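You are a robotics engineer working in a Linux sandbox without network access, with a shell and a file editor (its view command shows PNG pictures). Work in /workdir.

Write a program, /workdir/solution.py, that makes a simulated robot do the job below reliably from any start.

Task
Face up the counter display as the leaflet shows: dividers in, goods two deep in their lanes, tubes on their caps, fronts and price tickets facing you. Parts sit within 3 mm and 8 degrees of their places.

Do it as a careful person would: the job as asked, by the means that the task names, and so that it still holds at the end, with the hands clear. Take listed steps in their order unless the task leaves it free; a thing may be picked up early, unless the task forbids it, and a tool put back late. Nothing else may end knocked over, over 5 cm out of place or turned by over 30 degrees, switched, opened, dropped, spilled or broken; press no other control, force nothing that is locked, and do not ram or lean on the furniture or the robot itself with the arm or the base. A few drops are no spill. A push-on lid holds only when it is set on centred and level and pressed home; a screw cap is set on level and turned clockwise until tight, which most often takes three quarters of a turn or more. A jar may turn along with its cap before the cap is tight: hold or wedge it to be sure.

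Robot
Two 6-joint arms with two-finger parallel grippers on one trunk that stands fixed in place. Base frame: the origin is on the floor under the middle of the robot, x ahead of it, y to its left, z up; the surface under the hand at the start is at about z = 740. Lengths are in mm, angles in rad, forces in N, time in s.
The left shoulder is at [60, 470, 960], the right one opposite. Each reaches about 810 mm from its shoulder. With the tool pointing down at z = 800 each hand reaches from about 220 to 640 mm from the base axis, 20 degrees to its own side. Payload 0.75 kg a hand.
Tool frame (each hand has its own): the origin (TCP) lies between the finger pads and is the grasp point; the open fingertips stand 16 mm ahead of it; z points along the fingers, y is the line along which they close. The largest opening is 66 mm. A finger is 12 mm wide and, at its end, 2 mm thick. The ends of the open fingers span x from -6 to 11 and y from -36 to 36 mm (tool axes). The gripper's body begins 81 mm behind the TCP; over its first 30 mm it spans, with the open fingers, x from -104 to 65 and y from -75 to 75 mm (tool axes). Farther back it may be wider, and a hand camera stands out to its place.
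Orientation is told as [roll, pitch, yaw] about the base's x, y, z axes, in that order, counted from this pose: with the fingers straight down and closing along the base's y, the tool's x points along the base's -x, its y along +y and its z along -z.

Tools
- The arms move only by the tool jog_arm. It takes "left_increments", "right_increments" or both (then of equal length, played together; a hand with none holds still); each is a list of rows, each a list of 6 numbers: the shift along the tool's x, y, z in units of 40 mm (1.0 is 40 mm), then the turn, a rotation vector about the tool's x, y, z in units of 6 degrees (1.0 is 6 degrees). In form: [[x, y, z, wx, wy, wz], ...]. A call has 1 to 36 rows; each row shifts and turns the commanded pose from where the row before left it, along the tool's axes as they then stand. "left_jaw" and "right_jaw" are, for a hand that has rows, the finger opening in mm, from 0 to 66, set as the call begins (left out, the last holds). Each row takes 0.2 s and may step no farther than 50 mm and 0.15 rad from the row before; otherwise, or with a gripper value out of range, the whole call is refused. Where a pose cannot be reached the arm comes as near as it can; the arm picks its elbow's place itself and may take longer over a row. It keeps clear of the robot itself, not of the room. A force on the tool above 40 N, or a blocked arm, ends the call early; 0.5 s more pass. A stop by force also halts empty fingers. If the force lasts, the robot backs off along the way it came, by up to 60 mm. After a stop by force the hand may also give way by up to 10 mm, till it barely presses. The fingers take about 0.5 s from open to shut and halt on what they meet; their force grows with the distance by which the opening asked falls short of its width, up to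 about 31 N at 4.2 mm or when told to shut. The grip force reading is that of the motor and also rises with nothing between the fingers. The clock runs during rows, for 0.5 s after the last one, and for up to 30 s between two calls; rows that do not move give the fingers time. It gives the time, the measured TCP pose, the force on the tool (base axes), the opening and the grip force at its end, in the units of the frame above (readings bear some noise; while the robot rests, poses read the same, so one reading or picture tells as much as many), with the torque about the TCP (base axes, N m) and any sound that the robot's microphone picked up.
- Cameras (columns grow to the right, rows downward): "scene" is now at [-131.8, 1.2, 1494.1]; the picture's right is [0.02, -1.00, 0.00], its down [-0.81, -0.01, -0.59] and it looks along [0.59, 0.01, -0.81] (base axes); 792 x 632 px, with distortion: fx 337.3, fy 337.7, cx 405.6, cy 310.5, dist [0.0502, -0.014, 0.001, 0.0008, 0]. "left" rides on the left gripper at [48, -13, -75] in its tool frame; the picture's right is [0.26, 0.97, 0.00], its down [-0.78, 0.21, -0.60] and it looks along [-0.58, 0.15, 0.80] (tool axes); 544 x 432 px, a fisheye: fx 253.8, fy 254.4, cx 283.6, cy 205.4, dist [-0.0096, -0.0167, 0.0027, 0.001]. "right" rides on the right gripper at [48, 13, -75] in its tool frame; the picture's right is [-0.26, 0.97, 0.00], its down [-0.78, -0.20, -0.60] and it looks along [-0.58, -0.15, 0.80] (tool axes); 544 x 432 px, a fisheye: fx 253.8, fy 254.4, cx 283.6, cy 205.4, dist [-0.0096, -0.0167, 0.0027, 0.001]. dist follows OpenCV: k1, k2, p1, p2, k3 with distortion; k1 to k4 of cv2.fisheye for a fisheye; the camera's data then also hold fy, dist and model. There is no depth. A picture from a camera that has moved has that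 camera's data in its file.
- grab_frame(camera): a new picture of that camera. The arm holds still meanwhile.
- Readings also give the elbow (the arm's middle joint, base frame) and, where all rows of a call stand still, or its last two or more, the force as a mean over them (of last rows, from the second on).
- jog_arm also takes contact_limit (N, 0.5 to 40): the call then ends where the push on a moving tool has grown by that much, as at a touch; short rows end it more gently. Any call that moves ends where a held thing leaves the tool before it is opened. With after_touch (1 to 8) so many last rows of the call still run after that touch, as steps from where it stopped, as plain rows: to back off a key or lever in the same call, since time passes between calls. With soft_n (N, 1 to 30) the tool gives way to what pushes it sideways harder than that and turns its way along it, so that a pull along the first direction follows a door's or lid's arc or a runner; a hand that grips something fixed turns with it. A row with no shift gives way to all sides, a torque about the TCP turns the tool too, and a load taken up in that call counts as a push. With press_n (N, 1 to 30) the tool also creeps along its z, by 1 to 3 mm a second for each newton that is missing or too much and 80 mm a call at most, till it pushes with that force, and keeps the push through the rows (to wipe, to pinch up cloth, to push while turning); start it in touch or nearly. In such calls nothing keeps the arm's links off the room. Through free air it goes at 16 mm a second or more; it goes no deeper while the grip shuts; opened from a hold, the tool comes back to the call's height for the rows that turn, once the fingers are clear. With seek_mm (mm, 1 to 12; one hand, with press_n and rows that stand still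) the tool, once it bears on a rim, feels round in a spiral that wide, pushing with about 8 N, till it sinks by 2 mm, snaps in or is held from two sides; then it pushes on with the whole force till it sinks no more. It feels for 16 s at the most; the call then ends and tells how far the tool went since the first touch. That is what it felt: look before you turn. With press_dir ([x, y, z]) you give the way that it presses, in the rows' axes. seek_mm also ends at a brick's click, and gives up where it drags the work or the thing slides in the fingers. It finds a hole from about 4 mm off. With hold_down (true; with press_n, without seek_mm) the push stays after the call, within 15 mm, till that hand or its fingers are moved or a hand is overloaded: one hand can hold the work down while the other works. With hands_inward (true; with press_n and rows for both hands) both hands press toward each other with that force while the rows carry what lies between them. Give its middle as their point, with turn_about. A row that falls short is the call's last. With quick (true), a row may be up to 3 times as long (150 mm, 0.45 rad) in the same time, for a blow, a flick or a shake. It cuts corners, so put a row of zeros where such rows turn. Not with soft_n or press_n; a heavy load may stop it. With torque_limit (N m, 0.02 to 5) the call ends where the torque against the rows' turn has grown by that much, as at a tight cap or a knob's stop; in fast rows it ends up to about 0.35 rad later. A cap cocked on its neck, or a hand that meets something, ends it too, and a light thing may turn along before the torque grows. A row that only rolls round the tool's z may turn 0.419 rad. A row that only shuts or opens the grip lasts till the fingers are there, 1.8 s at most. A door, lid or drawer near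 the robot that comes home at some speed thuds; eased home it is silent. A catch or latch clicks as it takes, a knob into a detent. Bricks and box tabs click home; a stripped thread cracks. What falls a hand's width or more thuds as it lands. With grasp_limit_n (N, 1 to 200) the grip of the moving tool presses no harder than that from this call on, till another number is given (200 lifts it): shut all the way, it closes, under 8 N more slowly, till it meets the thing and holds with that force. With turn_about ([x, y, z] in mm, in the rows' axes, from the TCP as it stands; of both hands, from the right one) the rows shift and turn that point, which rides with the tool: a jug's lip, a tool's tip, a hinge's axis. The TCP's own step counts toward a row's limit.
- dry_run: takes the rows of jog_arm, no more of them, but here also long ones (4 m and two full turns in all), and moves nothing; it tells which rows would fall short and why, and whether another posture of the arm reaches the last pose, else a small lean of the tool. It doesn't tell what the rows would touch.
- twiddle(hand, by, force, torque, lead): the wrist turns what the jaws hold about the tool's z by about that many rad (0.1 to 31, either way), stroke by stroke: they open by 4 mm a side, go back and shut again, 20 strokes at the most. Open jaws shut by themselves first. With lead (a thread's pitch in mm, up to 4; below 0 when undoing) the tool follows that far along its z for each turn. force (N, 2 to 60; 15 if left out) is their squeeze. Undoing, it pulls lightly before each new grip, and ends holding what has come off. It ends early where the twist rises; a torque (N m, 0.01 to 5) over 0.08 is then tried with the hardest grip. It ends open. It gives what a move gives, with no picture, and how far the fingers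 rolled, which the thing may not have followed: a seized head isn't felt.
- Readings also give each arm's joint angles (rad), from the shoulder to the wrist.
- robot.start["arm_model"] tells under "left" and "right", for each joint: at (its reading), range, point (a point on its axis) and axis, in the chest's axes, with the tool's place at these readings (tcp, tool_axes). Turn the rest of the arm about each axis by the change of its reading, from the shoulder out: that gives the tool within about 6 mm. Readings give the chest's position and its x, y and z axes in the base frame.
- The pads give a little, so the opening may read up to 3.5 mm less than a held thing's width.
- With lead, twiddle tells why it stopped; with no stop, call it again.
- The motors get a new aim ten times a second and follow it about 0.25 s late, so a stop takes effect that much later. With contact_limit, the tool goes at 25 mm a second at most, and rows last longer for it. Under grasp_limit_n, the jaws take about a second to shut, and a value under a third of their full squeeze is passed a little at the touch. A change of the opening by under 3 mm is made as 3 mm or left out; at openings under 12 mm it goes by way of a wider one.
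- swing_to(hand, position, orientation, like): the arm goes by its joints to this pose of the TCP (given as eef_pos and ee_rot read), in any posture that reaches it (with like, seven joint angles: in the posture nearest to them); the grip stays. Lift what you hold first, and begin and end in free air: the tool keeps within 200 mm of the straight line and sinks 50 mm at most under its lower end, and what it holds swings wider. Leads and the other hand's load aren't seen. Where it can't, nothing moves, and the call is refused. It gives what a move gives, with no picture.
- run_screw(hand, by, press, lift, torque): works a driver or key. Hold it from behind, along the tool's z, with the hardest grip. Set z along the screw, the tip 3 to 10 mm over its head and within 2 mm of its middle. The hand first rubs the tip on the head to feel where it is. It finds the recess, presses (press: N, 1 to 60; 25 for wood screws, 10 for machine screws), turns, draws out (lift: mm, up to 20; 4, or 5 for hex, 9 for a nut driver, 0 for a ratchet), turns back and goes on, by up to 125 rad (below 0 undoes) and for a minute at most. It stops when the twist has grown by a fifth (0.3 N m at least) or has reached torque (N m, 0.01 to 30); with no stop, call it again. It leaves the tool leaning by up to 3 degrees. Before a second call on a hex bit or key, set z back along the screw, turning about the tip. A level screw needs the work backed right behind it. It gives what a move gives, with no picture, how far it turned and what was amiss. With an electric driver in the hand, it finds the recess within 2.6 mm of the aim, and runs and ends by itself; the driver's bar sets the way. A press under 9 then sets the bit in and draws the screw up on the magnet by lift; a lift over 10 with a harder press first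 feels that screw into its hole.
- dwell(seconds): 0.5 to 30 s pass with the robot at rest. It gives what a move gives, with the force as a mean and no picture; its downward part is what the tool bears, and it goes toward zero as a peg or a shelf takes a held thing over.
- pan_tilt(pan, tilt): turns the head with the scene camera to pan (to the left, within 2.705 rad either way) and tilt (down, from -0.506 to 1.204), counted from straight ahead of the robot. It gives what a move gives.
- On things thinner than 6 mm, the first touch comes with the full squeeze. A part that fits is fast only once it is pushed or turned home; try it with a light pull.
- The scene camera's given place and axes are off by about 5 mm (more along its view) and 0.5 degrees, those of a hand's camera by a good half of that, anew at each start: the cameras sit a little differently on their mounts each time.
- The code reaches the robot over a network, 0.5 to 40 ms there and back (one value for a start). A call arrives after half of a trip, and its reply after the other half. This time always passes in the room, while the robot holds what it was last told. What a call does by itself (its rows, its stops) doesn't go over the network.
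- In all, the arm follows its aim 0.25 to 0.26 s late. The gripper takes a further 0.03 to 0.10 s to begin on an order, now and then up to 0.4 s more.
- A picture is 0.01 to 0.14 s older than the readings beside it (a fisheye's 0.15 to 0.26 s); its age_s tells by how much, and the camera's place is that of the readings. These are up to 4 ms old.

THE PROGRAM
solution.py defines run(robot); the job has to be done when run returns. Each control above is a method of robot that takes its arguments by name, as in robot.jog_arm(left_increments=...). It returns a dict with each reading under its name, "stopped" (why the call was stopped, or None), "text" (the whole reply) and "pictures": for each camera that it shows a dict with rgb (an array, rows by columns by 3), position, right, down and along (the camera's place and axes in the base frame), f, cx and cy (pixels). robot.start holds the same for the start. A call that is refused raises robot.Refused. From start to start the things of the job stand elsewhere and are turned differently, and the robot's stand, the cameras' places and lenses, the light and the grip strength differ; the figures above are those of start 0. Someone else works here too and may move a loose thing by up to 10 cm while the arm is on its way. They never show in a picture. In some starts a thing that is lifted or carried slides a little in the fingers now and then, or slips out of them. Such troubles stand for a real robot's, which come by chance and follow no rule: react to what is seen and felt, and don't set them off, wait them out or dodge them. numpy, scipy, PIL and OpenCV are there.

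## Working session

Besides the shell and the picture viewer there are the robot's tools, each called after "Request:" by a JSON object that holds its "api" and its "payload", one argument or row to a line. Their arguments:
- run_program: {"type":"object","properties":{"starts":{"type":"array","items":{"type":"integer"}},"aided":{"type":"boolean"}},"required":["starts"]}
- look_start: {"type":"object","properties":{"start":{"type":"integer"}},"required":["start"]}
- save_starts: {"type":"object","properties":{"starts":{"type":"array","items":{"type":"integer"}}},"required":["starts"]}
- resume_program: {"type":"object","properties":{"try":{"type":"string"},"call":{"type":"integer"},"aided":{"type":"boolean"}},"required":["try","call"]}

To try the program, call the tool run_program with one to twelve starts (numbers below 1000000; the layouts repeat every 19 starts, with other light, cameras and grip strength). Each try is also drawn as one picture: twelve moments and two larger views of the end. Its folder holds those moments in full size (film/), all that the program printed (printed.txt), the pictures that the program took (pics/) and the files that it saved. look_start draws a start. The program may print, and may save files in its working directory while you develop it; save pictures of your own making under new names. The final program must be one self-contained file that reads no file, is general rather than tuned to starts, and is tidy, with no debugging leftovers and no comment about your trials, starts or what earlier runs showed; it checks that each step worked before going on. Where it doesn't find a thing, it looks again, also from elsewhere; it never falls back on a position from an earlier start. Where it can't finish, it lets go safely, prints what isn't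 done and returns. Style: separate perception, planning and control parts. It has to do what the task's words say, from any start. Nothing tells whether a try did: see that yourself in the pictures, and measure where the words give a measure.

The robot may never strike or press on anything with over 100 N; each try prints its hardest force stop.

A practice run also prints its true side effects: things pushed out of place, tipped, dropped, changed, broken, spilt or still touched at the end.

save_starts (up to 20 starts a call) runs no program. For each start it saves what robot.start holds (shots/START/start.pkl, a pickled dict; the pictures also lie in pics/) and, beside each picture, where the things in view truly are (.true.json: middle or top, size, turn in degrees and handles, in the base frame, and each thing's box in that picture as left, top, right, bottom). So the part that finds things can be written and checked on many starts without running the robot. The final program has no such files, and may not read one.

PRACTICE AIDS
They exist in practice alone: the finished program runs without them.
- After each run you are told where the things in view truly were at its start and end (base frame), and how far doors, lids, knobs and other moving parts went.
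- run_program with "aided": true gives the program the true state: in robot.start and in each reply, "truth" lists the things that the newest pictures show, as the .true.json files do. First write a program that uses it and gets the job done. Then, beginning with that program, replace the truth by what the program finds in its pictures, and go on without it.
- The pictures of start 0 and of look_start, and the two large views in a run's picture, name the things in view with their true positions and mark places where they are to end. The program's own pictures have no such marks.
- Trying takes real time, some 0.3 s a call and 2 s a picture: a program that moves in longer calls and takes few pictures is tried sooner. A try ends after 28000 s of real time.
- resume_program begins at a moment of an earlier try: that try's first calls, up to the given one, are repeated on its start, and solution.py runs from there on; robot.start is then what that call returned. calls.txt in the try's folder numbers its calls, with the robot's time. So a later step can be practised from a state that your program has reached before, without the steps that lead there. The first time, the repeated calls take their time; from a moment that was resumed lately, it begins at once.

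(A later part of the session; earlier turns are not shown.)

```bash
cd /workdir && cat src/e_paths.py src/f_plans.py
```

```text
# ======================================================================
# Planning: paths
# ======================================================================

@dataclass
class Mover:
    """An arm, its finger gap and what it holds, among obstacles."""
    arm: Kinematics
    bodies: list
    gap: float = WIDE_OPEN
    load: Cloud = None
    in_hand: np.ndarray = None

    def clearance(self, q, limit=30.0):
        """The least room that arm, hand and load have in each of a stack of postures, up to a limit."""
        elbow, wrist, tool, _ = self.arm.links(np.atleast_2d(q))
        shoulder = self.arm.shoulder
        balls = np.stack([shoulder + (elbow - shoulder) * t for t in (0.4, 0.6, 0.8, 1)]
                         + [elbow + (wrist - elbow) * t for t in (0.15, 0.3, 0.45, 0.6, 0.75, 0.88, 1)]
                         + [wrist + 40 * tool[:, :3, 2]], 1)
        least = np.full(len(tool), float(limit))
        for body in self.bodies:
            hull = body.shape.hull
            local = transform(inverse(body.pose), balls)
            at, ball = np.nonzero(np.linalg.norm(local - hull.centre, axis=-1) < hull.radius + ARM_RADII + limit)
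            if len(at):
                np.minimum.at(least, at, hull.distance(local[at, ball]) - ARM_RADII[ball])
        parts = [(hand_cloud(self.arm.hand, round(self.gap)), tool)]
        if self.load is not None:
            parts.append((self.load, tool @ self.in_hand))
        for cloud, poses in parts:
            least = np.minimum(least, cloud.clearance(poses, self.bodies + [ROBOT_BASE], limit))
            apart = np.linalg.norm(transform(poses, cloud.centres)[:, :, None] - balls[:, None, :6], axis=-1)
            least = np.minimum(least, (apart - cloud.radii[:, None] - ARM_RADII[:6]).min((1, 2)) + 15)
        return least

    def tilt(self, q):
        return tilt_of(self.arm.tool(q) @ self.in_hand) if self.load is not None else np.zeros(len(q))

    def passable(self, a, b, room, tilt):
        """Whether the straight way between two postures keeps so much room; less will do near its ends."""
        count = 3 + int(np.abs(b - a) @ [35, 35, 25, 12, 18, 9])
        part = np.linspace(0, 1, count)
        way = a + part[:, None] * (b - a)
        if self.tilt(way).max() > tilt:
            return False
        ends = self.clearance(way[[0, -1]], room) - 2
        needed = np.minimum(room - 2, np.minimum(ends[0] + 40 * part, ends[1] + 40 * (1 - part)))
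        return all(np.all(self.clearance(way[k::4], room) >= needed[k::4]) for k in (2, 0, 1, 3) if k < count)

    def waypoints(self, a, b, count, rng):
        """Random postures above the table with the tool turned much as at either end."""
        ends = self.arm.tool(np.array([a, b]))
        mix = rng.random((count, 1))
        places = ends[0, :3, 3] * mix + ends[1, :3, 3] * (1 - mix) + rng.normal(0, 1, (count, 3)) * [90, 90, 0]
        places[:, 2] = rng.uniform(ends[:, 2, 3].min(), 1220, count)
        scale = rng.choice([0.2, 0.8, 2.0], count)
        turns = turn_z(rng.normal(0, scale)) @ turn_y(rng.normal(0, 0.15, count)) @ turn_x(rng.normal(0, 0.15, count))
        q = self.arm.solve(pose(turns @ ends[rng.integers(2, size=count), :3, :3], places)).reshape(-1, 6)
        raised = np.array([a, b])[rng.integers(2, size=count // 5)]
        raised[:, 1:3] += rng.normal((-0.3, 0.1), 0.2, (len(raised), 2))
        q = np.vstack([q, raised])
        return q[self.arm.slack(q) > 0.03]

    def route(self, a, b, rng):
        """Postures to pass on the way from a to b, ending with b; None if none is found."""
        level = self.tilt(np.array([a, b])).max()
        for count, room, tilt in ((0, 28, 0.4), (100, 28, 0.4), (250, 22, 0.7), (400, 14, 1.2)):
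            nodes = np.array([a, b])
            if count:
                more = self.waypoints(a, b, count, rng)
                nodes = np.vstack([nodes, more[(self.clearance(more, room) >= room) & (self.tilt(more) < level + tilt)]])
            cost = np.linalg.norm((nodes[:, None] - nodes) * JOINT_WEIGHT, axis=-1)
            cost, passed = cost + 0.15 * cost ** 2 + 0.3, set()
            for _ in range(1 + count // 2):
                total, before = dijkstra(cost, indices=0, return_predecessors=True)
                if np.isinf(total[1]):
                    break
                chain = [1]
                while chain[0]:
                    chain.insert(0, before[chain[0]])
                for i, j in zip(chain, chain[1:]):
                    if (i, j) not in passed and not self.passable(nodes[i], nodes[j], room, level + tilt):
                        cost[i, j] = cost[j, i] = np.inf
                        break
                    passed.add((i, j))
                else:
                    return nodes[chain[1:]]
        return None


# ======================================================================
# Planning: which hand takes what, how, and by way of which spots
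# ======================================================================

MODELS = tuple(Kinematics(hand) for hand in SIDES)
MARGIN = np.array([0.1, 0.05, 0.17, 0.1, 0.1, 0.1])
STANDOFF, HOP_COST, ORDER_WEIGHT = 90.0, 5.0, 2.5
LIFTS = (30.0, 56.0, 112.0)
TWISTS = np.array([-50, -35, -18, 18, 35, 50]) * DEG
TICKET_LEANS = np.array([12, 15, 18, 21, 24]) * DEG
TICKET_BITE = 3.5
GRIP, OUTSIDE, ABOVE, GATE = 0, 4, 6, 8
ANY_THING = Shape([block(TABLE_X, TABLE_Y, (0, 205))])


def stations(tools, lift):
    """Tool poses on the empty hand's way from a grasp (up to OUTSIDE) and on the loaded hand's (up to GATE)."""
    back = np.array([0, 12, 28, 55, STANDOFF, 0, 0, 25, 50])[:, None]
    up = np.array([0, 0, 0, 0, 0, 0.5, 1, 1, 1])[:, None] * lift
    return shifted(tools[..., None, :, :], up * UP - back * tools[..., None, :3, 2])


def reach(tools, caution=1.0):
    """Postures for rows of tool poses, by arm and wrist bend, and the strain of each row."""
    q = np.swapaxes(np.stack([model.solve(tools) for model in MODELS]), -2, -3)
    room = np.minimum(q - JOINT_LOW, JOINT_HIGH - q).min(-2) / MARGIN
    room[..., 4] = np.minimum(room[..., 4], np.abs(q[..., 4]).min(-1) / 0.25)
    easy = (room.min(-1) > caution) & (np.ptp(q, axis=-2).max(-1) < 1.5 - 0.3 * caution)
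    return q, np.where(easy, np.sum(np.maximum(room, 1) ** -2.0, -1), np.inf)


@dataclass
class Visit:
    """A hand's visit to a pose of a thing: the postures at its stations, and how the thing is lifted and twisted."""
    arm: Kinematics
    pose: np.ndarray
    lift: float
    twist: float
    postures: np.ndarray


class Access:
    """The cheapest known visits to take or leave a thing somewhere, by arm, grasp and wrist bend.

    Visits that are much like a shunned one cost more.
    """

    def __init__(self, kind, shunned=()):
        self.kind, self.shunned = kind, shunned
        self.costs = np.full((2, len(kind.grasps), 2), np.inf)
        self.visits = np.empty(self.costs.shape, object)

    @property
    def least(self):
        return self.costs.min()

    @property
    def best(self):
        return self.visits.flat[np.argmin(self.costs)]

    def add(self, at, lift, bodies, twist=0.0, extra=0.0, caution=1.0):
        """Try all grasps on the thing at a pose, and keep the visits that are cheaper than those known."""
        kind, at_turned = self.kind, at @ standing(0, 0, 0, twist)
        tried = np.flatnonzero([grasp.steers or not twist for grasp in kind.grasps])
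        q, costs = reach(stations(at_turned @ kind.tools[tried], lift), caution)
        costs += extra + np.array([kind.grasps[i].cost / 2 for i in tried])[:, None]
        for visit in self.shunned:
            arm = MODELS.index(visit.arm)
            apart = np.linalg.norm((q[arm, :, :, GRIP] - visit.postures[GRIP]) * JOINT_WEIGHT, axis=-1)
            costs[arm] += 4 * np.exp(-np.nan_to_num(apart / 0.25) ** 2)
        gaps = np.array([WIDE_OPEN if twist else kind.grasps[i].gap for i in tried])
        loose = [b for b in bodies if isinstance(b, Thing) and b.is_loose]
        fixed = [b for b in bodies if b not in loose]
        needed = min(1.5, kind.cloud.clearance(shifted(at, 3 * UP)[None], bodies, 5)[0] - 0.7) - 2 * (1 - caution)
        for arm, gap in itertools.product(range(2), set(gaps)):
            row, bend = np.nonzero((costs[arm] < self.costs[arm, tried]) & (gaps == gap)[:, None])
            if not len(row):
                continue
            ways, grasp = q[arm, row, bend], tried[row]
            room = np.minimum(*[Mover(MODELS[arm], group, gap).clearance(ways.reshape(-1, 6), 25 + more) - more
                                for group, more in ((fixed, 0), (loose, 4 * caution))]).reshape(len(ways), -1).min(1)
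            carried = MODELS[arm].tool(ways[:, OUTSIDE + 1:]) @ inverse(kind.tools[grasp, None])
            free = kind.cloud.clearance(carried.reshape(-1, 4, 4), bodies, 5).reshape(len(ways), -1).min(1) > needed
            total = costs[arm, row, bend] + np.where(free & (room > 3.5 * caution), (9.5 / np.maximum(room, 1)) ** 3, np.inf)
            for k in np.flatnonzero(total < self.costs[arm, grasp, bend]):
                index = arm, grasp[k], bend[k]
                self.costs[index], self.visits[index] = total[k], Visit(MODELS[arm], at, lift, twist, ways[k])
        return self


@dataclass
class Hop:
    """One carry of a thing: into its place, or else to a spot on the table, with a visit to the place ahead."""
    thing: Thing
    place: Place
    grasp: Grasp
    source: Visit
    target: Visit
    cost: float
    ahead: Visit = None


class Planner:
    def __init__(self, scene, rng):
        self.scene, self.rng = scene, rng
        self.spot_tables, self.entry_costs, self.shunned = {}, {}, []

    def exit(self, thing, bodies):
        """The ways to take a thing from where it is."""
        access, local = Access(thing.kind, self.shunned), transform(inverse(self.scene.display.pose), thing.pose[:3, 3])
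        steers = any(grasp.steers for grasp in thing.kind.grasps) and tilt_of(thing.pose) < 0.1
        for lift in LIFTS if DISPLAY.hull.distance(local) < 110 else LIFTS[:1]:
            access.add(thing.pose, lift, bodies, extra=(lift - LIFTS[0]) / 200)
            for twist in TWISTS if steers and access.least > 0.9 else ():
                access.add(thing.pose, lift, bodies, twist, 1 + (twist / 0.6) ** 2 + (lift - LIFTS[0]) / 200)
        return access

    def entry(self, place, bodies, kind=None, caution=1.0):
        """The ways to put a thing into its place. A ticket has to go in leaning, for the goods stand close behind."""
        access, at = Access(kind or place.kind, self.shunned), self.scene.where(place)
        if place.kind in TICKETS:
            for lean in TICKET_LEANS:
                leaning = at @ pose(turn_y(-lean), (place.depth - TICKET_BITE) * UP)
                access.add(leaning, place.lift, bodies, extra=(lean / 0.2) ** 2, caution=caution)
        else:
            for yaw in np.arange(0, 2 * np.pi - 0.1, place.kind.period):
                access.add(at @ standing(0, 0, 0, yaw), place.lift, bodies, caution=caution)
        return access

    def spots(self, kind):
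        """Upright poses all over the table, and the strain of each by arm and grasp."""
        if kind not in self.spot_tables:
            x, y, yaw = self.rng.uniform((TABLE_X[0] + 25, -560, -np.pi), (300, 560, np.pi), (5000, 3)).T
            x[::3] = self.rng.uniform(TABLE_X[0] + 25, -30, len(x[::3]))
            poses = self.scene.table.pose @ standing(x, y, 0, yaw)
            poses = poses[(np.abs(poses[:, 1, 3]) < 480) & (self.room_at(kind, poses, [self.scene.display]) > 12)][:1800]
            tools = [stations(part[:, None] @ kind.tools, LIFTS[0])[:, :, [GRIP, OUTSIDE]] for part in np.array_split(poses, 20)]
            strain = np.concatenate([reach(part)[1].min(-1) for part in tools], 1)
            self.spot_tables[kind] = poses, np.moveaxis(strain, 0, 1) + [grasp.cost / 2 for grasp in kind.grasps]
        return self.spot_tables[kind]

    def room_at(self, kind, poses, bodies):
        """How far a thing standing at each pose would be from other bodies and from the table's edge."""
        inside = transform(inverse(self.scene.table.pose) @ poses, kind.shape.hull.points)
        edge = np.minimum(inside[..., 0] - TABLE_X[0], TABLE_Y[1] - np.abs(inside[..., 1])).min(1)
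        return np.minimum(edge, kind.cloud.clearance(poses, [b for b in bodies if b is not self.scene.table], 70))

    def hop(self, thing, place, source, target, onward=0.0):
        """The best single carry between two accesses that does not tip the thing far on its way."""
        costs, hops = source.costs[..., None] + target.costs[:, :, None], []
        for arm, index, first, second in np.argwhere(np.isfinite(costs) & (costs < costs.min() + 6)):
            grasp, visits = source.kind.grasps[index], (source.visits[arm, index, first], target.visits[arm, index, second])
            way = np.linspace(*(visit.postures[GATE] for visit in visits), 9)
            tilts = tilt_of(MODELS[arm].tool(way) @ inverse(grasp.pose))
            swing = (tilts.max() - tilts[[0, -1]].max()) / (0.3 if grasp.steers else 0.55)
            cost = costs[arm, index, first, second] + 0.25 * np.linalg.norm((way[-1] - way[0]) * JOINT_WEIGHT) + swing ** 2
            if swing < 2:
                hops.append(Hop(thing, place, grasp, *visits, cost + onward))
        return min(hops, key=lambda hop: hop.cost, default=None)

    def relay(self, thing, source, finish, bodies, allowed=None):
        """The first hop of the cheapest chain of spots. finish: the last hop's cost by arm and grasp.

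        With allowed, a test of spots, the thing is only to be set aside on one that passes it.
        """
        poses, strain = self.spots(source.kind)
        room = self.room_at(thing.kind, poses, bodies)
        crowding = np.where((room > 14) & (allowed is None or allowed(poses)), (25 / np.maximum(room, 1)) ** 2, np.inf)
        poses, strain, crowding = (values[np.isfinite(crowding)] for values in (poses, strain, crowding))
        walk = np.linalg.norm(poses[:, :3, 3] - thing.pose[:3, 3], axis=1) / 400
        start, checked = source.costs.min(-1), {}
        for _ in range(80 if len(poses) else 0):
            last = (strain + finish).min((1, 2)) + crowding
            middle = strain + last[:, None, None] + HOP_COST
            before = (strain + middle.min(0)).min((1, 2)) + crowding
            onward = np.minimum(last, before)
            if allowed is not None:
                onward = crowding + 0.5 * np.minimum(onward, 20)
            total = (strain + start).min((1, 2)) + onward + walk
            chain = [np.argmin(total)]
            if np.isinf(total[chain[0]]):
                return None
            if allowed is None and before[chain[0]] < last[chain[0]]:
                chain.append(np.argmin((middle + strain[chain[0]]).min((1, 2))))
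            unchecked = [spot for spot in chain if spot not in checked]
            if unchecked:
                checked[unchecked[0]] = Access(source.kind, self.shunned).add(poses[unchecked[0]], LIFTS[0], bodies)
                strain[unchecked[0]] = np.maximum(checked[unchecked[0]].costs.min(-1) - 0.3, 0)
                continue
            hop = self.hop(thing, None, source, checked[chain[0]], onward[chain[0]] + HOP_COST)
            if hop is not None:
                return hop
            crowding[chain[0]] = np.inf
        return None

    def outlook(self, filled, waiting):
        """The least cost of entering all waiting places, in the best order, once others are filled."""
        costs = []
        for place in waiting:
            beside = frozenset(p for p in filled if np.linalg.norm(p.local[:2, 3] - place.local[:2, 3]) < 125)
            if (place, beside) not in self.entry_costs:
                bodies = [self.scene.display, *self.scene.backdrop] + [Body(p.kind.shape, self.scene.where(p)) for p in beside]
                self.entry_costs[place, beside] = self.entry(place, bodies).costs.min(initial=40)
            costs.append(self.entry_costs[place, beside] + self.outlook(filled | {place}, waiting - {place}))
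        return min(costs, default=0.0)

    def first_hops(self, jobs, ignored=()):
        """For pairs of a thing and a place, the first hop of a way that brings it there; cheapest first."""
        filled, waiting = {thing.place for thing in self.scene.things} - {None}, {place for _, place in jobs}
        hops, others = [], []
        for thing, place in jobs:
            bodies = self.scene.bodies(but=(thing, *ignored))
            source, target = self.exit(thing, bodies), self.entry(place, bodies)
            if np.isinf(source.least + target.least):
                continue
            later = ORDER_WEIGHT * self.outlook(filled | {place}, waiting - {place}) + (ORDER_WEIGHT - 1) * target.least
            hops += filter(None, [self.hop(thing, place, source, target, later)])
            if thing.kind not in TICKETS:
                others.append((source.least + target.least + later, thing, source, target, later, bodies))
        for least, thing, source, target, later, bodies in sorted(others, key=lambda job: job[0]):
            if least + HOP_COST + 2 < min((hop.cost for hop in hops), default=np.inf):
                hop = self.relay(thing, source, target.costs.min(-1) + later, bodies)
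                hops += [replace(hop, ahead=target.best)] if hop else []
        return sorted(hops, key=lambda hop: hop.cost)

    def aside(self, thing, keep_off):
        """A hop that sets a thing down in the open, well away from some points."""
        bodies = self.scene.bodies(but=[thing])
        place = next(p for p in PLACES[::-1] if p.kind is thing.kind)

        def allowed(poses):
            x, y, _ = transform(inverse(self.scene.display.pose), poses[:, :3, 3]).T
            apart = np.linalg.norm(poses[:, None, :2, 3] - keep_off[:, :2], axis=-1).min(1)
            return (apart > 150) & ((x < 0) | (np.abs(y) > 300))
        return self.relay(thing, self.exit(thing, bodies), self.entry(place, [self.scene.display]).costs.min(-1), bodies, allowed)

    def clearing_hop(self, wanted):
        """A hop that sets aside a loose thing which is in the way of a wanted hop, or of the one after it."""
        visits = [visit for visit in (wanted.source, wanted.target, wanted.ahead) if visit]
        room = {thing: min(Mover(visit.arm, [thing]).clearance(visit.postures).min() for visit in visits)
                for thing in self.scene.things if thing.is_loose and thing is not wanted.thing}
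        blockers = sorted((thing for thing in room if room[thing] < 13), key=room.get)
        links = [visit.arm.links(visit.postures) for visit in visits]
        swept = np.vstack([np.linspace(wrists, tools[:, :3, 3], 5).reshape(-1, 3) for _, wrists, tools, _ in links])
        hop = next(filter(None, (self.aside(thing, swept) for thing in blockers)), None)
        return hop and replace(hop, cost=wanted.cost + len(blockers) * (HOP_COST + 1))

    def shut_in(self):
        """The loose goods that would be hard to take once the rows are filled."""
        scene = self.scene
        bare = [scene.display, scene.table, *scene.backdrop]
        rows = [Body(place.kind.shape, scene.where(place)) for place in PLACES if place.kind in GOODS]
        near = [thing for thing in scene.things if thing.is_loose and thing.kind in GOODS
                and np.linalg.norm(transform(inverse(scene.display.pose), thing.pose[:3, 3]) - (200, 0, 0)) < 290]
        return [thing for thing in near if self.exit(thing, bare + rows).least > self.exit(thing, bare).least + 4]

    def next_hop(self, jobs):
        """The best next move toward the jobs; None if nothing can be done."""
        hops = self.first_hops(jobs)
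        best = hops[0].cost if hops else np.inf
        if jobs[0][1].step == 2:
            for thing in self.shut_in():
                own = [hop for hop in hops if hop.thing is thing]
                hop = own[0] if own and own[0].cost < best + HOP_COST else self.aside(thing, thing.pose[None, :3, 3])
                if hop is not None:
                    return hop
        filled = {thing.place for thing in self.scene.things} - {None}
        if best > ORDER_WEIGHT * self.outlook(filled, {place for _, place in jobs}) + HOP_COST + 3:
            for wanted in self.first_hops(jobs, [thing for thing in self.scene.things if thing.is_loose])[:3]:
                if wanted.cost + HOP_COST + 1 < min((hop.cost for hop in hops), default=np.inf):
                    hops += filter(None, [self.clearing_hop(wanted)])
        return min(hops, key=lambda hop: hop.cost, default=None)

    def vantage(self, sense, point, near, distance=280.0, azimuth=None):
        """A posture close to another from which the hand's camera sees a point, above all things."""
        count = 3000
        around = self.rng.uniform(-np.pi, np.pi, count) if azimuth is None else self.rng.normal(azimuth, 0.25, count)
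        tilt, far = self.rng.uniform(0, 0.95, count), self.rng.uniform(0.75, 1.7, count) * distance
        sight = turn_z(around) @ turn_y(np.pi - tilt) @ turn_z(self.rng.uniform(-np.pi, np.pi, count))
        cameras = pose(sight @ turn_x(self.rng.uniform(-0.35, 0.05, count)), point - far[:, None] * sight[..., 2])
        q = sense.model.solve(cameras @ inverse(sense.mount))
        cost = np.linalg.norm((q - near) * JOINT_WEIGHT, axis=-1) + 2 * np.abs(far / distance - 1)[:, None]
        usable = (sense.model.slack(q) > 0.12) & (np.abs(q[..., 4]) > 0.3)
        q = q[usable][np.argsort(cost[usable])]
        mover = Mover(sense.model, self.scene.backdrop + [Body(ANY_THING, self.scene.table.pose)])
        for part in np.array_split(q, 1 + len(q) // 100):
            free = part[mover.clearance(part, 25) >= 25] if len(part) else part
            if len(free):
                return free[0]
        return None
```

```bash
cd /workdir && cat src/g_arm.py src/h_skills.py; for f in rec truth spy e10 fake t2 s4; do echo "#### $f"; cat dev/$f.py; done; cat dev/bx.sh
```

```text
# ======================================================================
# Control: one arm
# ======================================================================

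SAG_PER_TORQUE = np.array([0.0, 2.85, 1.55, 11.0, 5.0, 0.0]) * 1e-3
SAG_PER_LOAD = np.array([0.0, 10.0, 8.0, 10.0, 10.0, 0.0]) * 1e-3
PLAY = np.array([3.0, 8.5, 6.0, 3.8, 3.8, 3.6]) * 1e-3
PLAY_PER_TORQUE = np.array([0.0, 1.4, 0.7, 0.0, 0.0, 0.0]) * 1e-3
SCATTER = np.array([0.7, 1.6, 1.8, 1.2, 1.5, 1.2]) * 1e-3
JOINT_SETS = np.array(list(itertools.product((0.0, 1.0), repeat=6))[1:])
MISS_WEIGHT = np.array([1.0, 1.0, 0.3, 22.0, 22.0, 40.0])
SHOULDER = np.eye(6)[1]


class Trouble(Exception):
    """A step did not work as planned."""


class Arm:
    """Moves one arm through true postures, leading its motors by their errors, sag and friction."""

    def __init__(self, robot, sense):
        self.robot, self.sense = robot, sense
        self.hand, self.model = sense.name, sense.model
        self.drift, self.aim = np.zeros(6), None
        self.read(robot.start)

    @property
    def q(self):
        return self.sense.q

    @property
    def pose(self):
        return self.sense.body.pose

    def read(self, reply):
        turned = Rotation.from_euler("xyz", reply[f"{self.hand}_ee_rot"]).as_matrix()
        self.reading = pose(turned @ TOOL_DOWN, reply[f"{self.hand}_eef_pos"])
        self.gap = float(reply[f"{self.hand}_finger_gap"])
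        q = np.delete(np.array(reply[f"{self.hand}_joint angles"], float), 2)
        weight = np.array([1, 1, 1, 120, 120, 120])[:, None]
        slope = self.model.jacobian(q) * weight
        miss = difference(self.reading, self.model.tool(q)) * weight[:, 0]
        self.sense.motors = q + np.linalg.solve(slope.T @ slope + 3000 * np.eye(6), slope.T @ miss)
        self.sense.body.shape = hand_shape(round(self.gap))
        self.sense.update()
        if reply.get("stopped"):
            self.aim = None
            raise Trouble(f"the {self.hand} arm was stopped: {reply['stopped']}")

    def sag(self, q):
        """How far the joints rest beyond their aim in the middle of their play."""
        own, loaded = self.model.torques(q), self.model.torques(q, self.sense.payload)
        return SAG_PER_TORQUE * own + SAG_PER_LOAD * (loaded - own) + self.drift

    def play(self, q):
        """How far an aim may stray either way before friction lets the joint follow."""
        return PLAY + PLAY_PER_TORQUE * np.abs(self.model.torques(q, self.sense.payload))

    def rest(self):
        """The present aim; after a stop it is set anew where the motors are."""
        if self.aim is None:
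            self.swing(self.sense.motors - self.sag(self.sense.motors))
        return self.aim

    def jog(self, aims, **options):
        """Send motor aims as rows of tool increments."""
        rows = []
        for aim in aims:
            for count in itertools.count(1):
                poses = self.model.tool(np.linspace(self.rest(), aim, count + 1))
                steps = inverse(poses[:-1]) @ poses[1:]
                steps = np.c_[steps[:, :3, 3], turn_vector(steps[:, :3, :3])]
                if np.all(np.linalg.norm(steps.reshape(-1, 2, 3), axis=2) < (48, 0.145)):
                    break
            rows += (steps / np.repeat([40, 6 * DEG], 3)).tolist()
            self.aim = aim
        for first in range(0, len(rows), 36):
            self.read(self.robot.jog_arm(**{f"{self.hand}_increments": rows[first:first + 36]}, **options))

    def swing(self, aim):
        goal = self.model.tool(aim)
        try:
            reply = self.robot.swing_to(
                hand=self.hand, position=goal[:3, 3].tolist(), like=np.insert(aim, 2, 0).tolist(),
                orientation=Rotation.from_matrix(goal[:3, :3] @ TOOL_DOWN).as_euler("xyz").tolist())
        except self.robot.Refused as refusal:
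            raise Trouble(f"the {self.hand} arm cannot go there: {refusal}") from None
        self.aim = aim
        self.read(reply)

    def follow(self, postures):
        """Pass through postures, one a row, and rest in the middle of the joints' play."""
        offset = self.rest() - self.sense.motors + self.sag(self.sense.motors)
        start, aims, way = self.sense.motors, [], np.zeros(6)
        last = start.copy()
        for q in map(self.sense.motors_for, postures):
            moves = np.abs(q - last) > 8e-4
            way[moves], last[moves] = np.sign(q - last)[moves], q[moves]
            middle = q - self.sag(q) + offset * np.exp(-np.linalg.norm(q - start) / 0.06)
            if not aims:
                aims.append(self.aim + way * self.play(q))
            aims.append(middle + way * self.play(q))
        self.jog(aims + [aims[-1], middle])
        return np.abs(way) * (self.sense.motors - q)

    def slide(self, *poses, step=8.0):
        """Move the tool along straight lines through poses."""
        path = [self.q]
        for goal in poses:
            line = self.model.line(path[-1], goal, step)
            if line is None:
                raise Trouble(f"the {self.hand} arm cannot follow a straight line there")
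            path += list(line)
        self.follow(path[1:])

    def travel(self, postures):
        """Go straight from posture to posture; a stretch with the wrist near straight is swung."""
        for goal in postures:
            start = self.q
            way = np.linspace(start, goal, 20)
            if np.abs(way[:, 4]).min() < 0.25:
                count = 1 + int(np.abs((goal - start) * JOINT_WEIGHT).max() / 0.5)
                for q in map(self.sense.motors_for, np.linspace(start, goal, count + 1)[1:]):
                    self.swing(q - self.sag(q) + np.sign(goal - start) * self.play(q))
                self.jog([q - self.sag(q)])
                continue
            tools = self.model.tool(way)
            steps = inverse(tools[:-1]) @ tools[1:]
            count = 2 + int(max(np.linalg.norm(steps[:, :3, 3], axis=1).sum() / 35,
                                np.linalg.norm(turn_vector(steps[:, :3, :3]), axis=1).sum() / 0.11,
                                np.abs(goal - start).max() / 0.15))
            part = np.arange(1, count + 1) / count
            miss = self.follow(start + (part - np.sin(2 * np.pi * part) / 20)[:, None] * (goal - start))
            self.drift += 0.08 * np.clip(miss, -0.02, 0.02)

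    def miss(self, goal, point, height=0.0):
        """How far a point of the tool is from where the goal pose has it, and what each joint does to that.

        With a height, the point is to hover that high, such that the shoulder alone would lower it there.
        """
        at = transform(self.pose, point)
        slope = self.model.jacobian(self.q, at)
        miss, mix = np.r_[transform(goal, point) - at, difference(goal, self.pose)[3:]], np.eye(6)
        if height:
            mix[:, 2] = -slope[:, 1] / slope[2, 1]
            mix[2, 2] = 1
        mix *= MISS_WEIGHT[:, None]
        return mix @ miss + height * MISS_WEIGHT * np.eye(6)[2], mix @ slope

    def trim(self, goal, point, within, height=0.0, tries=8):
        """Edge toward a goal, each time with the few joints that promise to end nearest."""
        for _ in range(tries):
            miss, slope = self.miss(goal, point, height)
            if np.linalg.norm(miss) < within:
                break
            slopes = slope * JOINT_SETS[:, None, :]
            steps = np.linalg.solve(np.swapaxes(slopes, 1, 2) @ slopes + 300 * np.eye(6), (miss @ slopes)[..., None])[..., 0]
            left = np.sum((steps @ slope.T - miss) ** 2, 1) + np.sum((slopes * SCATTER) ** 2, (1, 2))
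            step = 0.85 * steps[np.argmin(left)]
            middle = self.rest() + step
            self.jog([middle + 0.85 * np.sign(step) * self.play(self.q)] * 2 + [middle])

    def lower(self, distance, point):
        """Lower a point of the tool, or raise it, with the shoulder alone; gives how far it went."""
        before = transform(self.pose, point)
        step = -distance / self.model.jacobian(self.q, before)[2, 1] * SHOULDER
        start, lead = self.rest(), np.sign(step) * self.play(self.q)
        self.jog(list(np.linspace(start, start + step, 2 + int(abs(distance) / 3)) + lead) + [start + step + lead, start + step])
        return before[2] - transform(self.pose, point)[2]

    def set_jaw(self, gap, **options):
        self.jog([self.rest()] * 4, **{f"{self.hand}_jaw": float(gap)}, **options)


# ======================================================================
# Control: looking, picking and placing
# ======================================================================

PARK = np.array([-0.6, -0.6, 1.9, 0.0, 1.5, 0.0])
HOVER = 3.5
TCP = np.zeros(3)


class Worker:
    """Both arms with their cameras, and the scene that they work in."""

    def __init__(self, robot):
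        self.robot, self.rng = robot, np.random.default_rng(0)
        self.scene = Scene()
        self.planner = Planner(self.scene, self.rng)
        self.head = HeadSense(robot.start["pictures"]["scene"], self.scene.belief)
        self.arms = {hand: Arm(robot, HandSense(hand, self.scene.belief)) for hand in SIDES}
        for hand, arm in self.arms.items():
            arm.sense.find_mount(robot.start["pictures"][hand], arm.reading)

    def held(self, arm):
        return next((thing for thing in self.scene.things if thing.carrier is arm.sense.body), None)

    def picture(self, sense):
        return View(self.robot.grab_frame(camera=sense.name)["pictures"][sense.name])

    def look(self, arm, thing=None):
        """Take in a picture of the hand's camera; the thing, if given, has to be where it is believed to be."""
        seen = self.scene.observe(arm.sense, self.picture(arm.sense))
        if thing is not None and seen.get(thing, 0) < 0.4:
            raise Trouble(f"the {thing.kind.name} is not where it was expected")

    def go(self, arm, q):
        """Travel to a posture through free air, with the other arm out of the way."""
        for other in self.arms.values():
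            if other is not arm and q is not PARK:
                self.park(other)
        thing = self.held(arm)
        load = (thing.kind.cloud, thing.local) if thing else ()
        route = Mover(arm.model, self.scene.bodies(but=[thing]), arm.gap, *load).route(arm.q, q, self.rng)
        if route is None:
            raise Trouble(f"the {arm.hand} arm finds no free way")
        arm.travel(route)

    def park(self, arm):
        if np.abs(arm.q - PARK).max() > 0.15:
            self.go(arm, PARK)

    def pick(self, arm, hop):
        thing, grasp = hop.thing, hop.grasp

        def tool(back):
            return thing.pose @ standing(0, 0, 0, grasp.twist) @ grasp.pose @ pose(None, (0, 0, -back))
        arm.set_jaw(grasp.gap)
        self.go(arm, hop.source[OUTSIDE])
        self.look(arm, thing)
        arm.slide(tool(36))
        self.look(arm, thing)
        arm.trim(tool(36), TCP, 2.0, tries=3)
        arm.slide(tool(0))
        arm.trim(tool(0), TCP, 1.3, tries=3)
        arm.set_jaw(0)
        if not grasp.width - 5 < arm.gap < grasp.width + 5:
            raise Trouble(f"the fingers did not close on the {thing.kind.name}")
        thing.hand_over(arm.sense.body)
        thing.place = None
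        thing.local = thing.local @ standing(0, 0, 0, grasp.twist)
        pinch, across = transform(thing.local, grasp.pose[:3, 3]), thing.local[:3, :3] @ grasp.pose[:3, 1]
        thing.local = nudged(thing.local, np.r_[0, -pinch[1], 0, np.cross(across, (0, 1, 0))], pinch)
        self.scene.belief.reset(thing, 1.5 * freedom(thing))
        arm.sense.payload = thing.kind.mass
        arm.slide(*stations(arm.pose, hop.lifts[0])[[ABOVE, GATE]])
        self.look(arm, thing)

    def hover(self, arm, thing, tool, within):
        """Hold the thing just over where a tool pose has it, so that the shoulder can lower it there."""
        for _ in range(4):
            arm.trim(tool(), thing.local[:3, 3], within, HOVER)
            self.look(arm, thing)
            if np.linalg.norm(arm.miss(tool(), thing.local[:3, 3], HOVER)[0]) < within + 0.3:
                break

    def put(self, arm, hop):
        thing = hop.thing
        depth = hop.place.depth if hop.place else 0.0

        def goal():
            return self.scene.display.pose @ hop.goal

        def tool(up=depth):
            return shifted(goal(), up * UP) @ inverse(thing.local)
        way = arm.model.track(stations(tool(0), hop.lifts[1])[[GATE]], hop.target[GATE])
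        if way is None:
            raise Trouble(f"the {thing.kind.name} sits too far askew in the fingers")
        self.go(arm, way[0])
        self.look(arm, thing)
        arm.slide(tool(hop.lifts[1]), tool(depth + 12))
        self.look(arm, thing)
        for attempt in range(4):
            self.hover(arm, thing, tool, 0.7 if hop.place else 2.0)
            arm.lower(thing.pose[2, 3] - goal()[2, 3] - depth + 3, thing.local[:3, 3])
            if depth:
                arm.slide(tool(-1.5), step=2.5)
                self.scene.belief.loosen(thing, 2 * freedom(thing))
            self.look(arm, thing)
            off = thing.pose[:3, 3] - goal()[:3, 3]
            if not hop.place or np.linalg.norm(off[:2]) < 1.5 and off[2] < 2 or attempt == 3:
                break
            arm.slide(tool(depth + HOVER + 2), step=2.5)
        thing.hand_over(None)
        arm.sense.payload = 0.0
        arm.set_jaw(hop.grasp.gap)
        thing.local = standing(*thing.pose[:2, 3], goal()[2, 3], yaw_of(thing.pose))
        thing.place = hop.place
        self.scene.belief.reset(thing, 1.5 * freedom(thing))
        arm.slide(arm.pose @ pose(None, (0, 0, -STANDOFF)))
        self.look(arm, thing)
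#### rec


class Recorder:
    def __init__(self, robot):
        self._r, self.log, self.start, self.Refused = robot, [], robot.start, robot.Refused
        self.notes = []
    def __getattr__(self, name):
        f = getattr(self._r, name)
        def call(**kw):
            e = dict(name=name, kw=kw); self.log.append(e)
            try: e['reply'] = f(**kw)
            except self.Refused as x:
                e['refused'] = str(x); print('REFUSED', name, x); raise
            if e['reply'].get('stopped'): print('STOPPED', len(self.log), name, e['reply']['stopped'])
            return e['reply']
        return call
    def note(self, **kw):
        self.notes.append(dict(call=len(self.log), **kw))
    def save(self):
        import pickle
        pickle.dump(dict(start=self.start, log=self.log, notes=self.notes), open('log.pkl', 'wb'))
np.set_printoptions(precision=2, suppress=True, linewidth=170)
#### truth


KINDS = {k.name: k for k in (DIVIDER,) + GOODS + TICKETS}
def true_pose(t):
    return standing(*t['centre'][:2], t['foot_top_z'][0] if 'foot_top_z' in t else t['centre'][2] - t['size'][2] / 2, (t['yaw'] + 90) * DEG)
def fill_from_truth(scene, truth, rng, noise=1.0):
    b = [t for t in truth if t['name'] == 'blue price ticket'][0]['centre']
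    scene.display.local = standing(b[0], 50 * round((b[1] - 42.5) / 50), 740); scene.belief.reset(scene.display, 2 * RESTING * [1, 1, 1, 1, 1, .1])
    scene.backdrop = scene.backdrop[:1]; scene.things = []
    for t in truth:
        if t['name'] == 'leaflet':
            scene.backdrop.append(Body(LEAFLET, true_pose(t)))
        elif t['name'] in KINDS:
            k = KINDS[t['name']]; scene.things.append(Thing(k.shape, pose(), kind=k, confirmed=True)); scene.settle(scene.things[-1], nudged(true_pose(t), rng.normal(size=6) * RESTING * noise), 2.5)
#### spy


import time
def fm(v, k=1): return ' '.join('%5.1f' % (x * k) for x in v)
def last(robot): return next((e['reply'] for e in robot.log[::-1] if 't' in e.get('reply', {})), robot.start)
def short(b): return ''.join(w[0] for w in b.kind.name.split()) if isinstance(b, Thing) else 'D'
def describe(hop):
    g = hop.grasp.pose; z = g[:3, 2]
    return '%-18s %s -> %-16s (%4.0f %4.0f %4.0f) %s h%3.0f tilt %2.0f az %4.0f cost %.1f' % (hop.thing.kind.name, np.round(hop.thing.pose[:2, 3]), hop.place.name if hop.place else 'spot', *hop.goal[:2, 3], yaw_of(hop.goal) / DEG, hop.hand[0], g[2, 3], np.arccos(-z[2]) / DEG, np.arctan2(-g[0, 1], g[1, 1]) / DEG + 180, hop.cost)
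def truth_error(robot, scene, thing):
    tr = [t for t in robot.log[-1]['reply'].get('truth', []) if t['name'] == thing.kind.name]
    if not tr: return ''
    t = min(tr, key=lambda t: np.linalg.norm(t['centre'] - thing.centre))
    return 'err %s yaw %5.1f tilt %s/%.1f' % (fm(thing.centre - t['centre']), wrap(yaw_of(thing.pose) - (t['yaw'] + 90) * DEG, thing.kind.period) / DEG, t.get('tilt'), tilt_of(thing.pose) / DEG)
def spy(robot, worker):
    scene = worker.scene; observe = scene.observe; worker.focus = None
    def watched(sense, view, *a, **k):
        t0 = time.time(); before = sense.body.pose; seen = observe(sense, view, *a, **k); d = difference(sense.body.pose, before); f = worker.focus
        robot.note(kind='pic', hand=sense.name, camera=view.pose, gain=view.gain, tool=sense.body.pose, gap=worker.arms[sense.name].gap if sense.name in SIDES else 0, display=scene.display.pose, things=[(t.kind.name, t.pose, t.missing) for t in scene.things])
        extra = ''
        if f is not None:
            extra = truth_error(robot, scene, f) + ' at %s' % fm((inverse(scene.display.pose) @ f.pose)[:3, 3])
            if f.carrier is not None:
                e = difference(f.local, inverse(worker.grasp.pose)); extra += ' in hand %s|%s' % (fm(transform(f.local, worker.grasp.pose[:3, 3])), fm(e[3:], 1 / DEG))
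        print('  #%d %s d %.1f/%.1f [%s] %s %.1fs' % (len(robot.log), sense.name[0], np.linalg.norm(d[:3]), np.linalg.norm(d[3:]) / DEG, ' '.join('%s%s%.0f' % ('*' if b is f else '', short(b), 100 * v) for b, v in seen.items() if b is f or v < .5 or b is scene.display), extra, time.time() - t0))
        return seen
    scene.observe = watched
    for name in ('pick', 'put'):
        def wrapped(arm, hop, f=getattr(worker, name), name=name):
            worker.focus, worker.grasp = hop.thing, hop.grasp
            if name == 'pick': print('#%d t=%.0f' % (len(robot.log), last(robot)['t']), describe(hop))
            f(arm, hop)
            if name == 'pick': print('  holds: gap %.1f (width %.1f) grip %.1f' % (arm.gap, hop.grasp.width, last(robot)[arm.hand + '_grasp_force']))
            elif hop.place: print('  placed: off %.1f mm %.1f deg' % tuple(np.array(scene.offset(hop.thing, hop.place)) / [1, DEG]))
        setattr(worker, name, wrapped)
#### e10


def run(robot):
    robot = Recorder(robot)
    try:
        w = Worker(robot); sc = w.scene; pl = w.planner
        fill_from_truth(sc, robot.start['truth'], w.rng)
        for a in w.arms.values(): w.park(a)
        robot.pan_tilt(pan=0.0, tilt=0.9)
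        sc.things = []; fill_from_truth(sc, robot.grab_frame(camera='scene')['truth'], w.rng); print(len(sc.things), 'things')
        for a in w.arms.values():
            s = -SIDES[a.hand]
            for point, dist, az in ((transform(sc.display.pose, (100, 0, 30)), 330, None), ((400, 220 * s, 800), 330, None), ((450, 480 * s, 800), 330, None), ((640, 280 * s, 800), 330, None)):
                q = pl.vantage(a.sense, np.array(point, float), a.q, dist, az)
                if q is None: print('no vantage', point); continue
                w.go(a, q); w.picture(a.sense); robot.note(kind='raw', hand=a.hand, motors=a.sense.motors)
        print('calls', len(robot.log))
    except Trouble as e: print('TROUBLE', e)
    finally: robot.save()
#### fake
import sys, pickle, json, time, numpy as np
sys.path.insert(0,'/workdir'); import solution as S
from scipy.spatial.transform import Rotation
class Fake:
    class Refused(Exception): pass
    def __init__(s, st):
        s.start=pickle.load(open(f'/workdir/shots/{st}/start.pkl','rb')); tr={}
        for c in ('scene','left','right'):
            for t in json.load(open(f'/workdir/shots/{st}/pics/000_{c}.true.json'))['things']: tr[(t['name'],*t['centre'])]=t
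        s.start['truth']=s.truth=list(tr.values()); s.K={h:S.Kinematics(h) for h in S.SIDES}
        s.q={h:np.delete(np.array(s.start[h+'_joint angles']),2) for h in S.SIDES}; s.n=0; s.t=0; s.gap={h:66. for h in S.SIDES}
    def reply(s):
        s.n+=1; r={'stopped':None,'truth':s.truth,'t':s.t}
        for h in s.q:
            T=s.K[h].tool(s.q[h]); r[h+'_eef_pos']=T[:3,3]; r[h+'_ee_rot']=Rotation.from_matrix(T[:3,:3]@S.TOOL_DOWN).as_euler('xyz'); r[h+'_joint angles']=np.insert(s.q[h],2,0); r[h+'_finger_gap']=s.gap[h] or s.width; r[h+'_grasp_force']=0
        return r
    def swing_to(s,hand,position,orientation,like): s.q[hand]=np.delete(np.array(like),2); s.t+=1.5; return s.reply()
    def grab_frame(s,camera): return dict(truth=s.truth,pictures=s.start['pictures'])
    def jog_arm(s,**kw):
        for h in s.q:
            s.gap[h]=kw.get(h+'_jaw',s.gap[h])
            for row in kw.get(h+'_increments',[]):
                row=np.array(row); T=s.K[h].tool(s.q[h])@S.pose(S.turn(row[3:]*6*S.DEG),row[:3]*40); o=s.K[h].solve(T); s.q[h]=o[np.argmin(np.abs(o-s.q[h]).max(1))]; s.t+=.2
        s.t+=.5
        return s.reply()
if __name__=='__main__':
    S.SAG_PER_TORQUE*=0; S.SAG_PER_LOAD*=0; S.Scene.observe=lambda s,*a,**k:{t:1 for t in s.things}; _p=S.Worker.pick
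    def pick(s,arm,hop): f.width=hop.grasp.width; _p(s,arm,hop)
    S.Worker.pick=pick; t=time.time(); f=Fake(int(sys.argv[1])); S.run(f); print(f.n,'calls',f.t,'s sim',time.time()-t,'s')
#### t2
exec(open('lib.py').read()); exec(open('truth.py').read())
import sys
def start_truth(st):
    tr={}
    for t in sum([r['truth'] for c,r in frames(st)[1]],[]) if st<10 else []: tr[(t['name'],*t['centre'])]=t
    for c in ('scene','left','right'):
        for t in json.load(open(f'/workdir/shots/{st}/pics/000_{c}.true.json'))['things']: tr[(t['name'],*t['centre'])]=t
    return list(tr.values())
def describe(sc,hop):
    g=hop.grasp.pose; z=g[:3,2]; goal=inverse(sc.display.pose)@hop.target.pose; m=Kinematics(hop.source.arm.hand); B=sc.bodies(but=[hop.thing])
    room=[Mover(m,B,hop.grasp.gap).clearance(v.postures).min() for v in (hop.source,hop.target)]
    return '%-19s %-13s -> %-16s (%4.0f %4.0f %4.0f) %s h%3.0f tilt %2.0f az %3.0f lift %3.0f tw %3.0f lean %2.0f room %2.0f %2.0f cost %4.1f'%(hop.thing.kind.name,np.round(hop.thing.pose[:2,3]),hop.place.name if hop.place else 'spot',*goal[:2,3],yaw_of(goal)/DEG,hop.source.arm.hand[0],g[2,3],np.arccos(-z[2])/DEG,np.arctan2(-g[0,1],g[1,1])/DEG%180,hop.source.lift,hop.source.twist/DEG,tilt_of(goal)/DEG,*room,hop.cost)
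def why(sc,pl,t,p):
    out=''
    for B in (sc.bodies(but=(t,)),[b for b in sc.bodies() if not isinstance(b,Thing) or b.place],[sc.display,sc.table]):
        out+=' | src %s tgt %s'%(pl.exit(t,B).costs.min((1,2)),pl.entry(p,B).costs.min((1,2)))
    print('     ',t.kind.name,np.round(t.pose[:2,3]),round(yaw_of(t.pose)/DEG),p.name,out)
PARK=np.array([-0.6,-0.6,1.9,0,1.5,0])
if __name__=='__main__':
  for st in map(int,sys.argv[1:]):
    rng=np.random.default_rng(0); sc=Scene(); fill_from_truth(sc,start_truth(st),rng,0); pl=Planner(sc,rng); print('start',st,len(sc.things),sc.display.pose[:2,3]); N=0; T0=time.time(); Q={h:PARK for h in SIDES}
    for step in (1,2,3,4):
        for n in range(14):
            t0=time.time(); jobs=[(t,p) for p in PLACES if p.step==step and not any(t.place is p for t in sc.things) for t in sc.things if t.kind is p.kind and t.place is None]
            if not jobs: break
            hops=[h for h in [pl.next_hop(jobs)] if h]
            if not hops:
                print('  STUCK')
                for t,p in jobs: why(sc,pl,t,p)
                t,p=jobs[0]; t.local=sc.where(p); t.place=p; continue
            h=hops[0]; N+=1; t1=time.time(); m=Kinematics(h.source.arm.hand)
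            r1=Mover(m,sc.bodies(),h.grasp.gap).route(Q[h.source.arm.hand],h.source.postures[OUTSIDE],rng)
            r2=Mover(m,sc.bodies(but=[h.thing]),h.grasp.width,h.thing.kind.cloud,inverse(h.grasp.pose)).route(h.source.postures[GATE],h.target.postures[GATE],rng)
            Q={k:PARK for k in SIDES}; Q[h.source.arm.hand]=h.target.postures[OUTSIDE]
            rm=[Mover(m,sc.bodies(but=[h.thing]),h.grasp.gap).clearance(v.postures).min() for v in (h.source,h.target)]
            if os.environ.get('V') or min(rm)<8 or r1 is None or r2 is None or abs(h.source.twist)>.7 or h.source.lift>60: print('  ',describe(sc,h),'%.1fs'%(t1-t0),*['NOROUTE' if r is None else len(r) for r in (r1,r2)],'%.1fs'%(time.time()-t1),flush=True)
            if min(rm)<6 and os.environ.get('V'): [why(sc,pl,t,p) for t,p in jobs]
            h.thing.local=sc.where(h.place) if h.place else h.target.pose; h.thing.place=h.place
    print('hops',N,'%.0fs'%(time.time()-T0))
#### s4
exec(open('lib.py').read()); import sys
def short(b): return ''.join(w[0] for w in b.kind.name.split())
for s in map(int,sys.argv[1:]):
    L,F=frames(s); tr=F[0][1]['truth']; sc=Scene(); fi=Finder(sc); t0=time.time(); H={h:HandSense(h,sc.belief) for h in SIDES}
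    for h in H: H[h].find_mount(L['start']['pictures'][h],read_pose(L['start'],h))
    head=HeadSense(F[0][1]['pictures']['scene'],sc.belief); sv=View(F[0][1]['pictures']['scene']); ok=fi.find_display(head,sv)
    def report(tag):
        out=[]; D=sc.display.pose; b=[t for t in tr if t['name']=='blue price ticket'][0]['centre']; off=D[:2,3]-[b[0],b[1]-42.5]
        for th in sc.things:
            if th.missing: out.append(short(th)+':MISSING'); continue
            t=min([t for t in tr if t['name']==th.kind.name],key=lambda t:np.linalg.norm(th.pose[:2,3]-t['centre'][:2])); e=np.linalg.norm(th.pose[:2,3]-off-t['centre'][:2]); y=wrap(yaw_of(th.pose)-(t['yaw']+90)*DEG,th.kind.period)/DEG
            if e>5 or abs(y)>6 or tag=='end' and not is_sure(th): out.append('%s:e%.0f,y%.0f%s'%(short(th),e,y,' sure' if is_sure(th) else '' if th.confirmed else ' unconf'))
        print('  ',tag,off.round(1),' | '.join(out),'%.0fs'%(time.time()-t0),flush=True)
    def hand(i,th):
        c,r=F[i]; H[c].motors=L['notes'][i-1]['motors']; H[c].update(); return fi.look(H[c],View(r['pictures'][c]),thorough=th)
    print(s,ok,[round(hand(i,False).get(sc.display,0),2) for i in (1,5)]); fi.look(head,sv,thorough=True); report('scene')
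    for i in (1,2,3,4,5,6,7,8): hand(i,True)
    report('end')
#!/bin/bash
cd /workdir; cat src/*.py dev/rec.py "${@/#/dev/}" > solution.py
```

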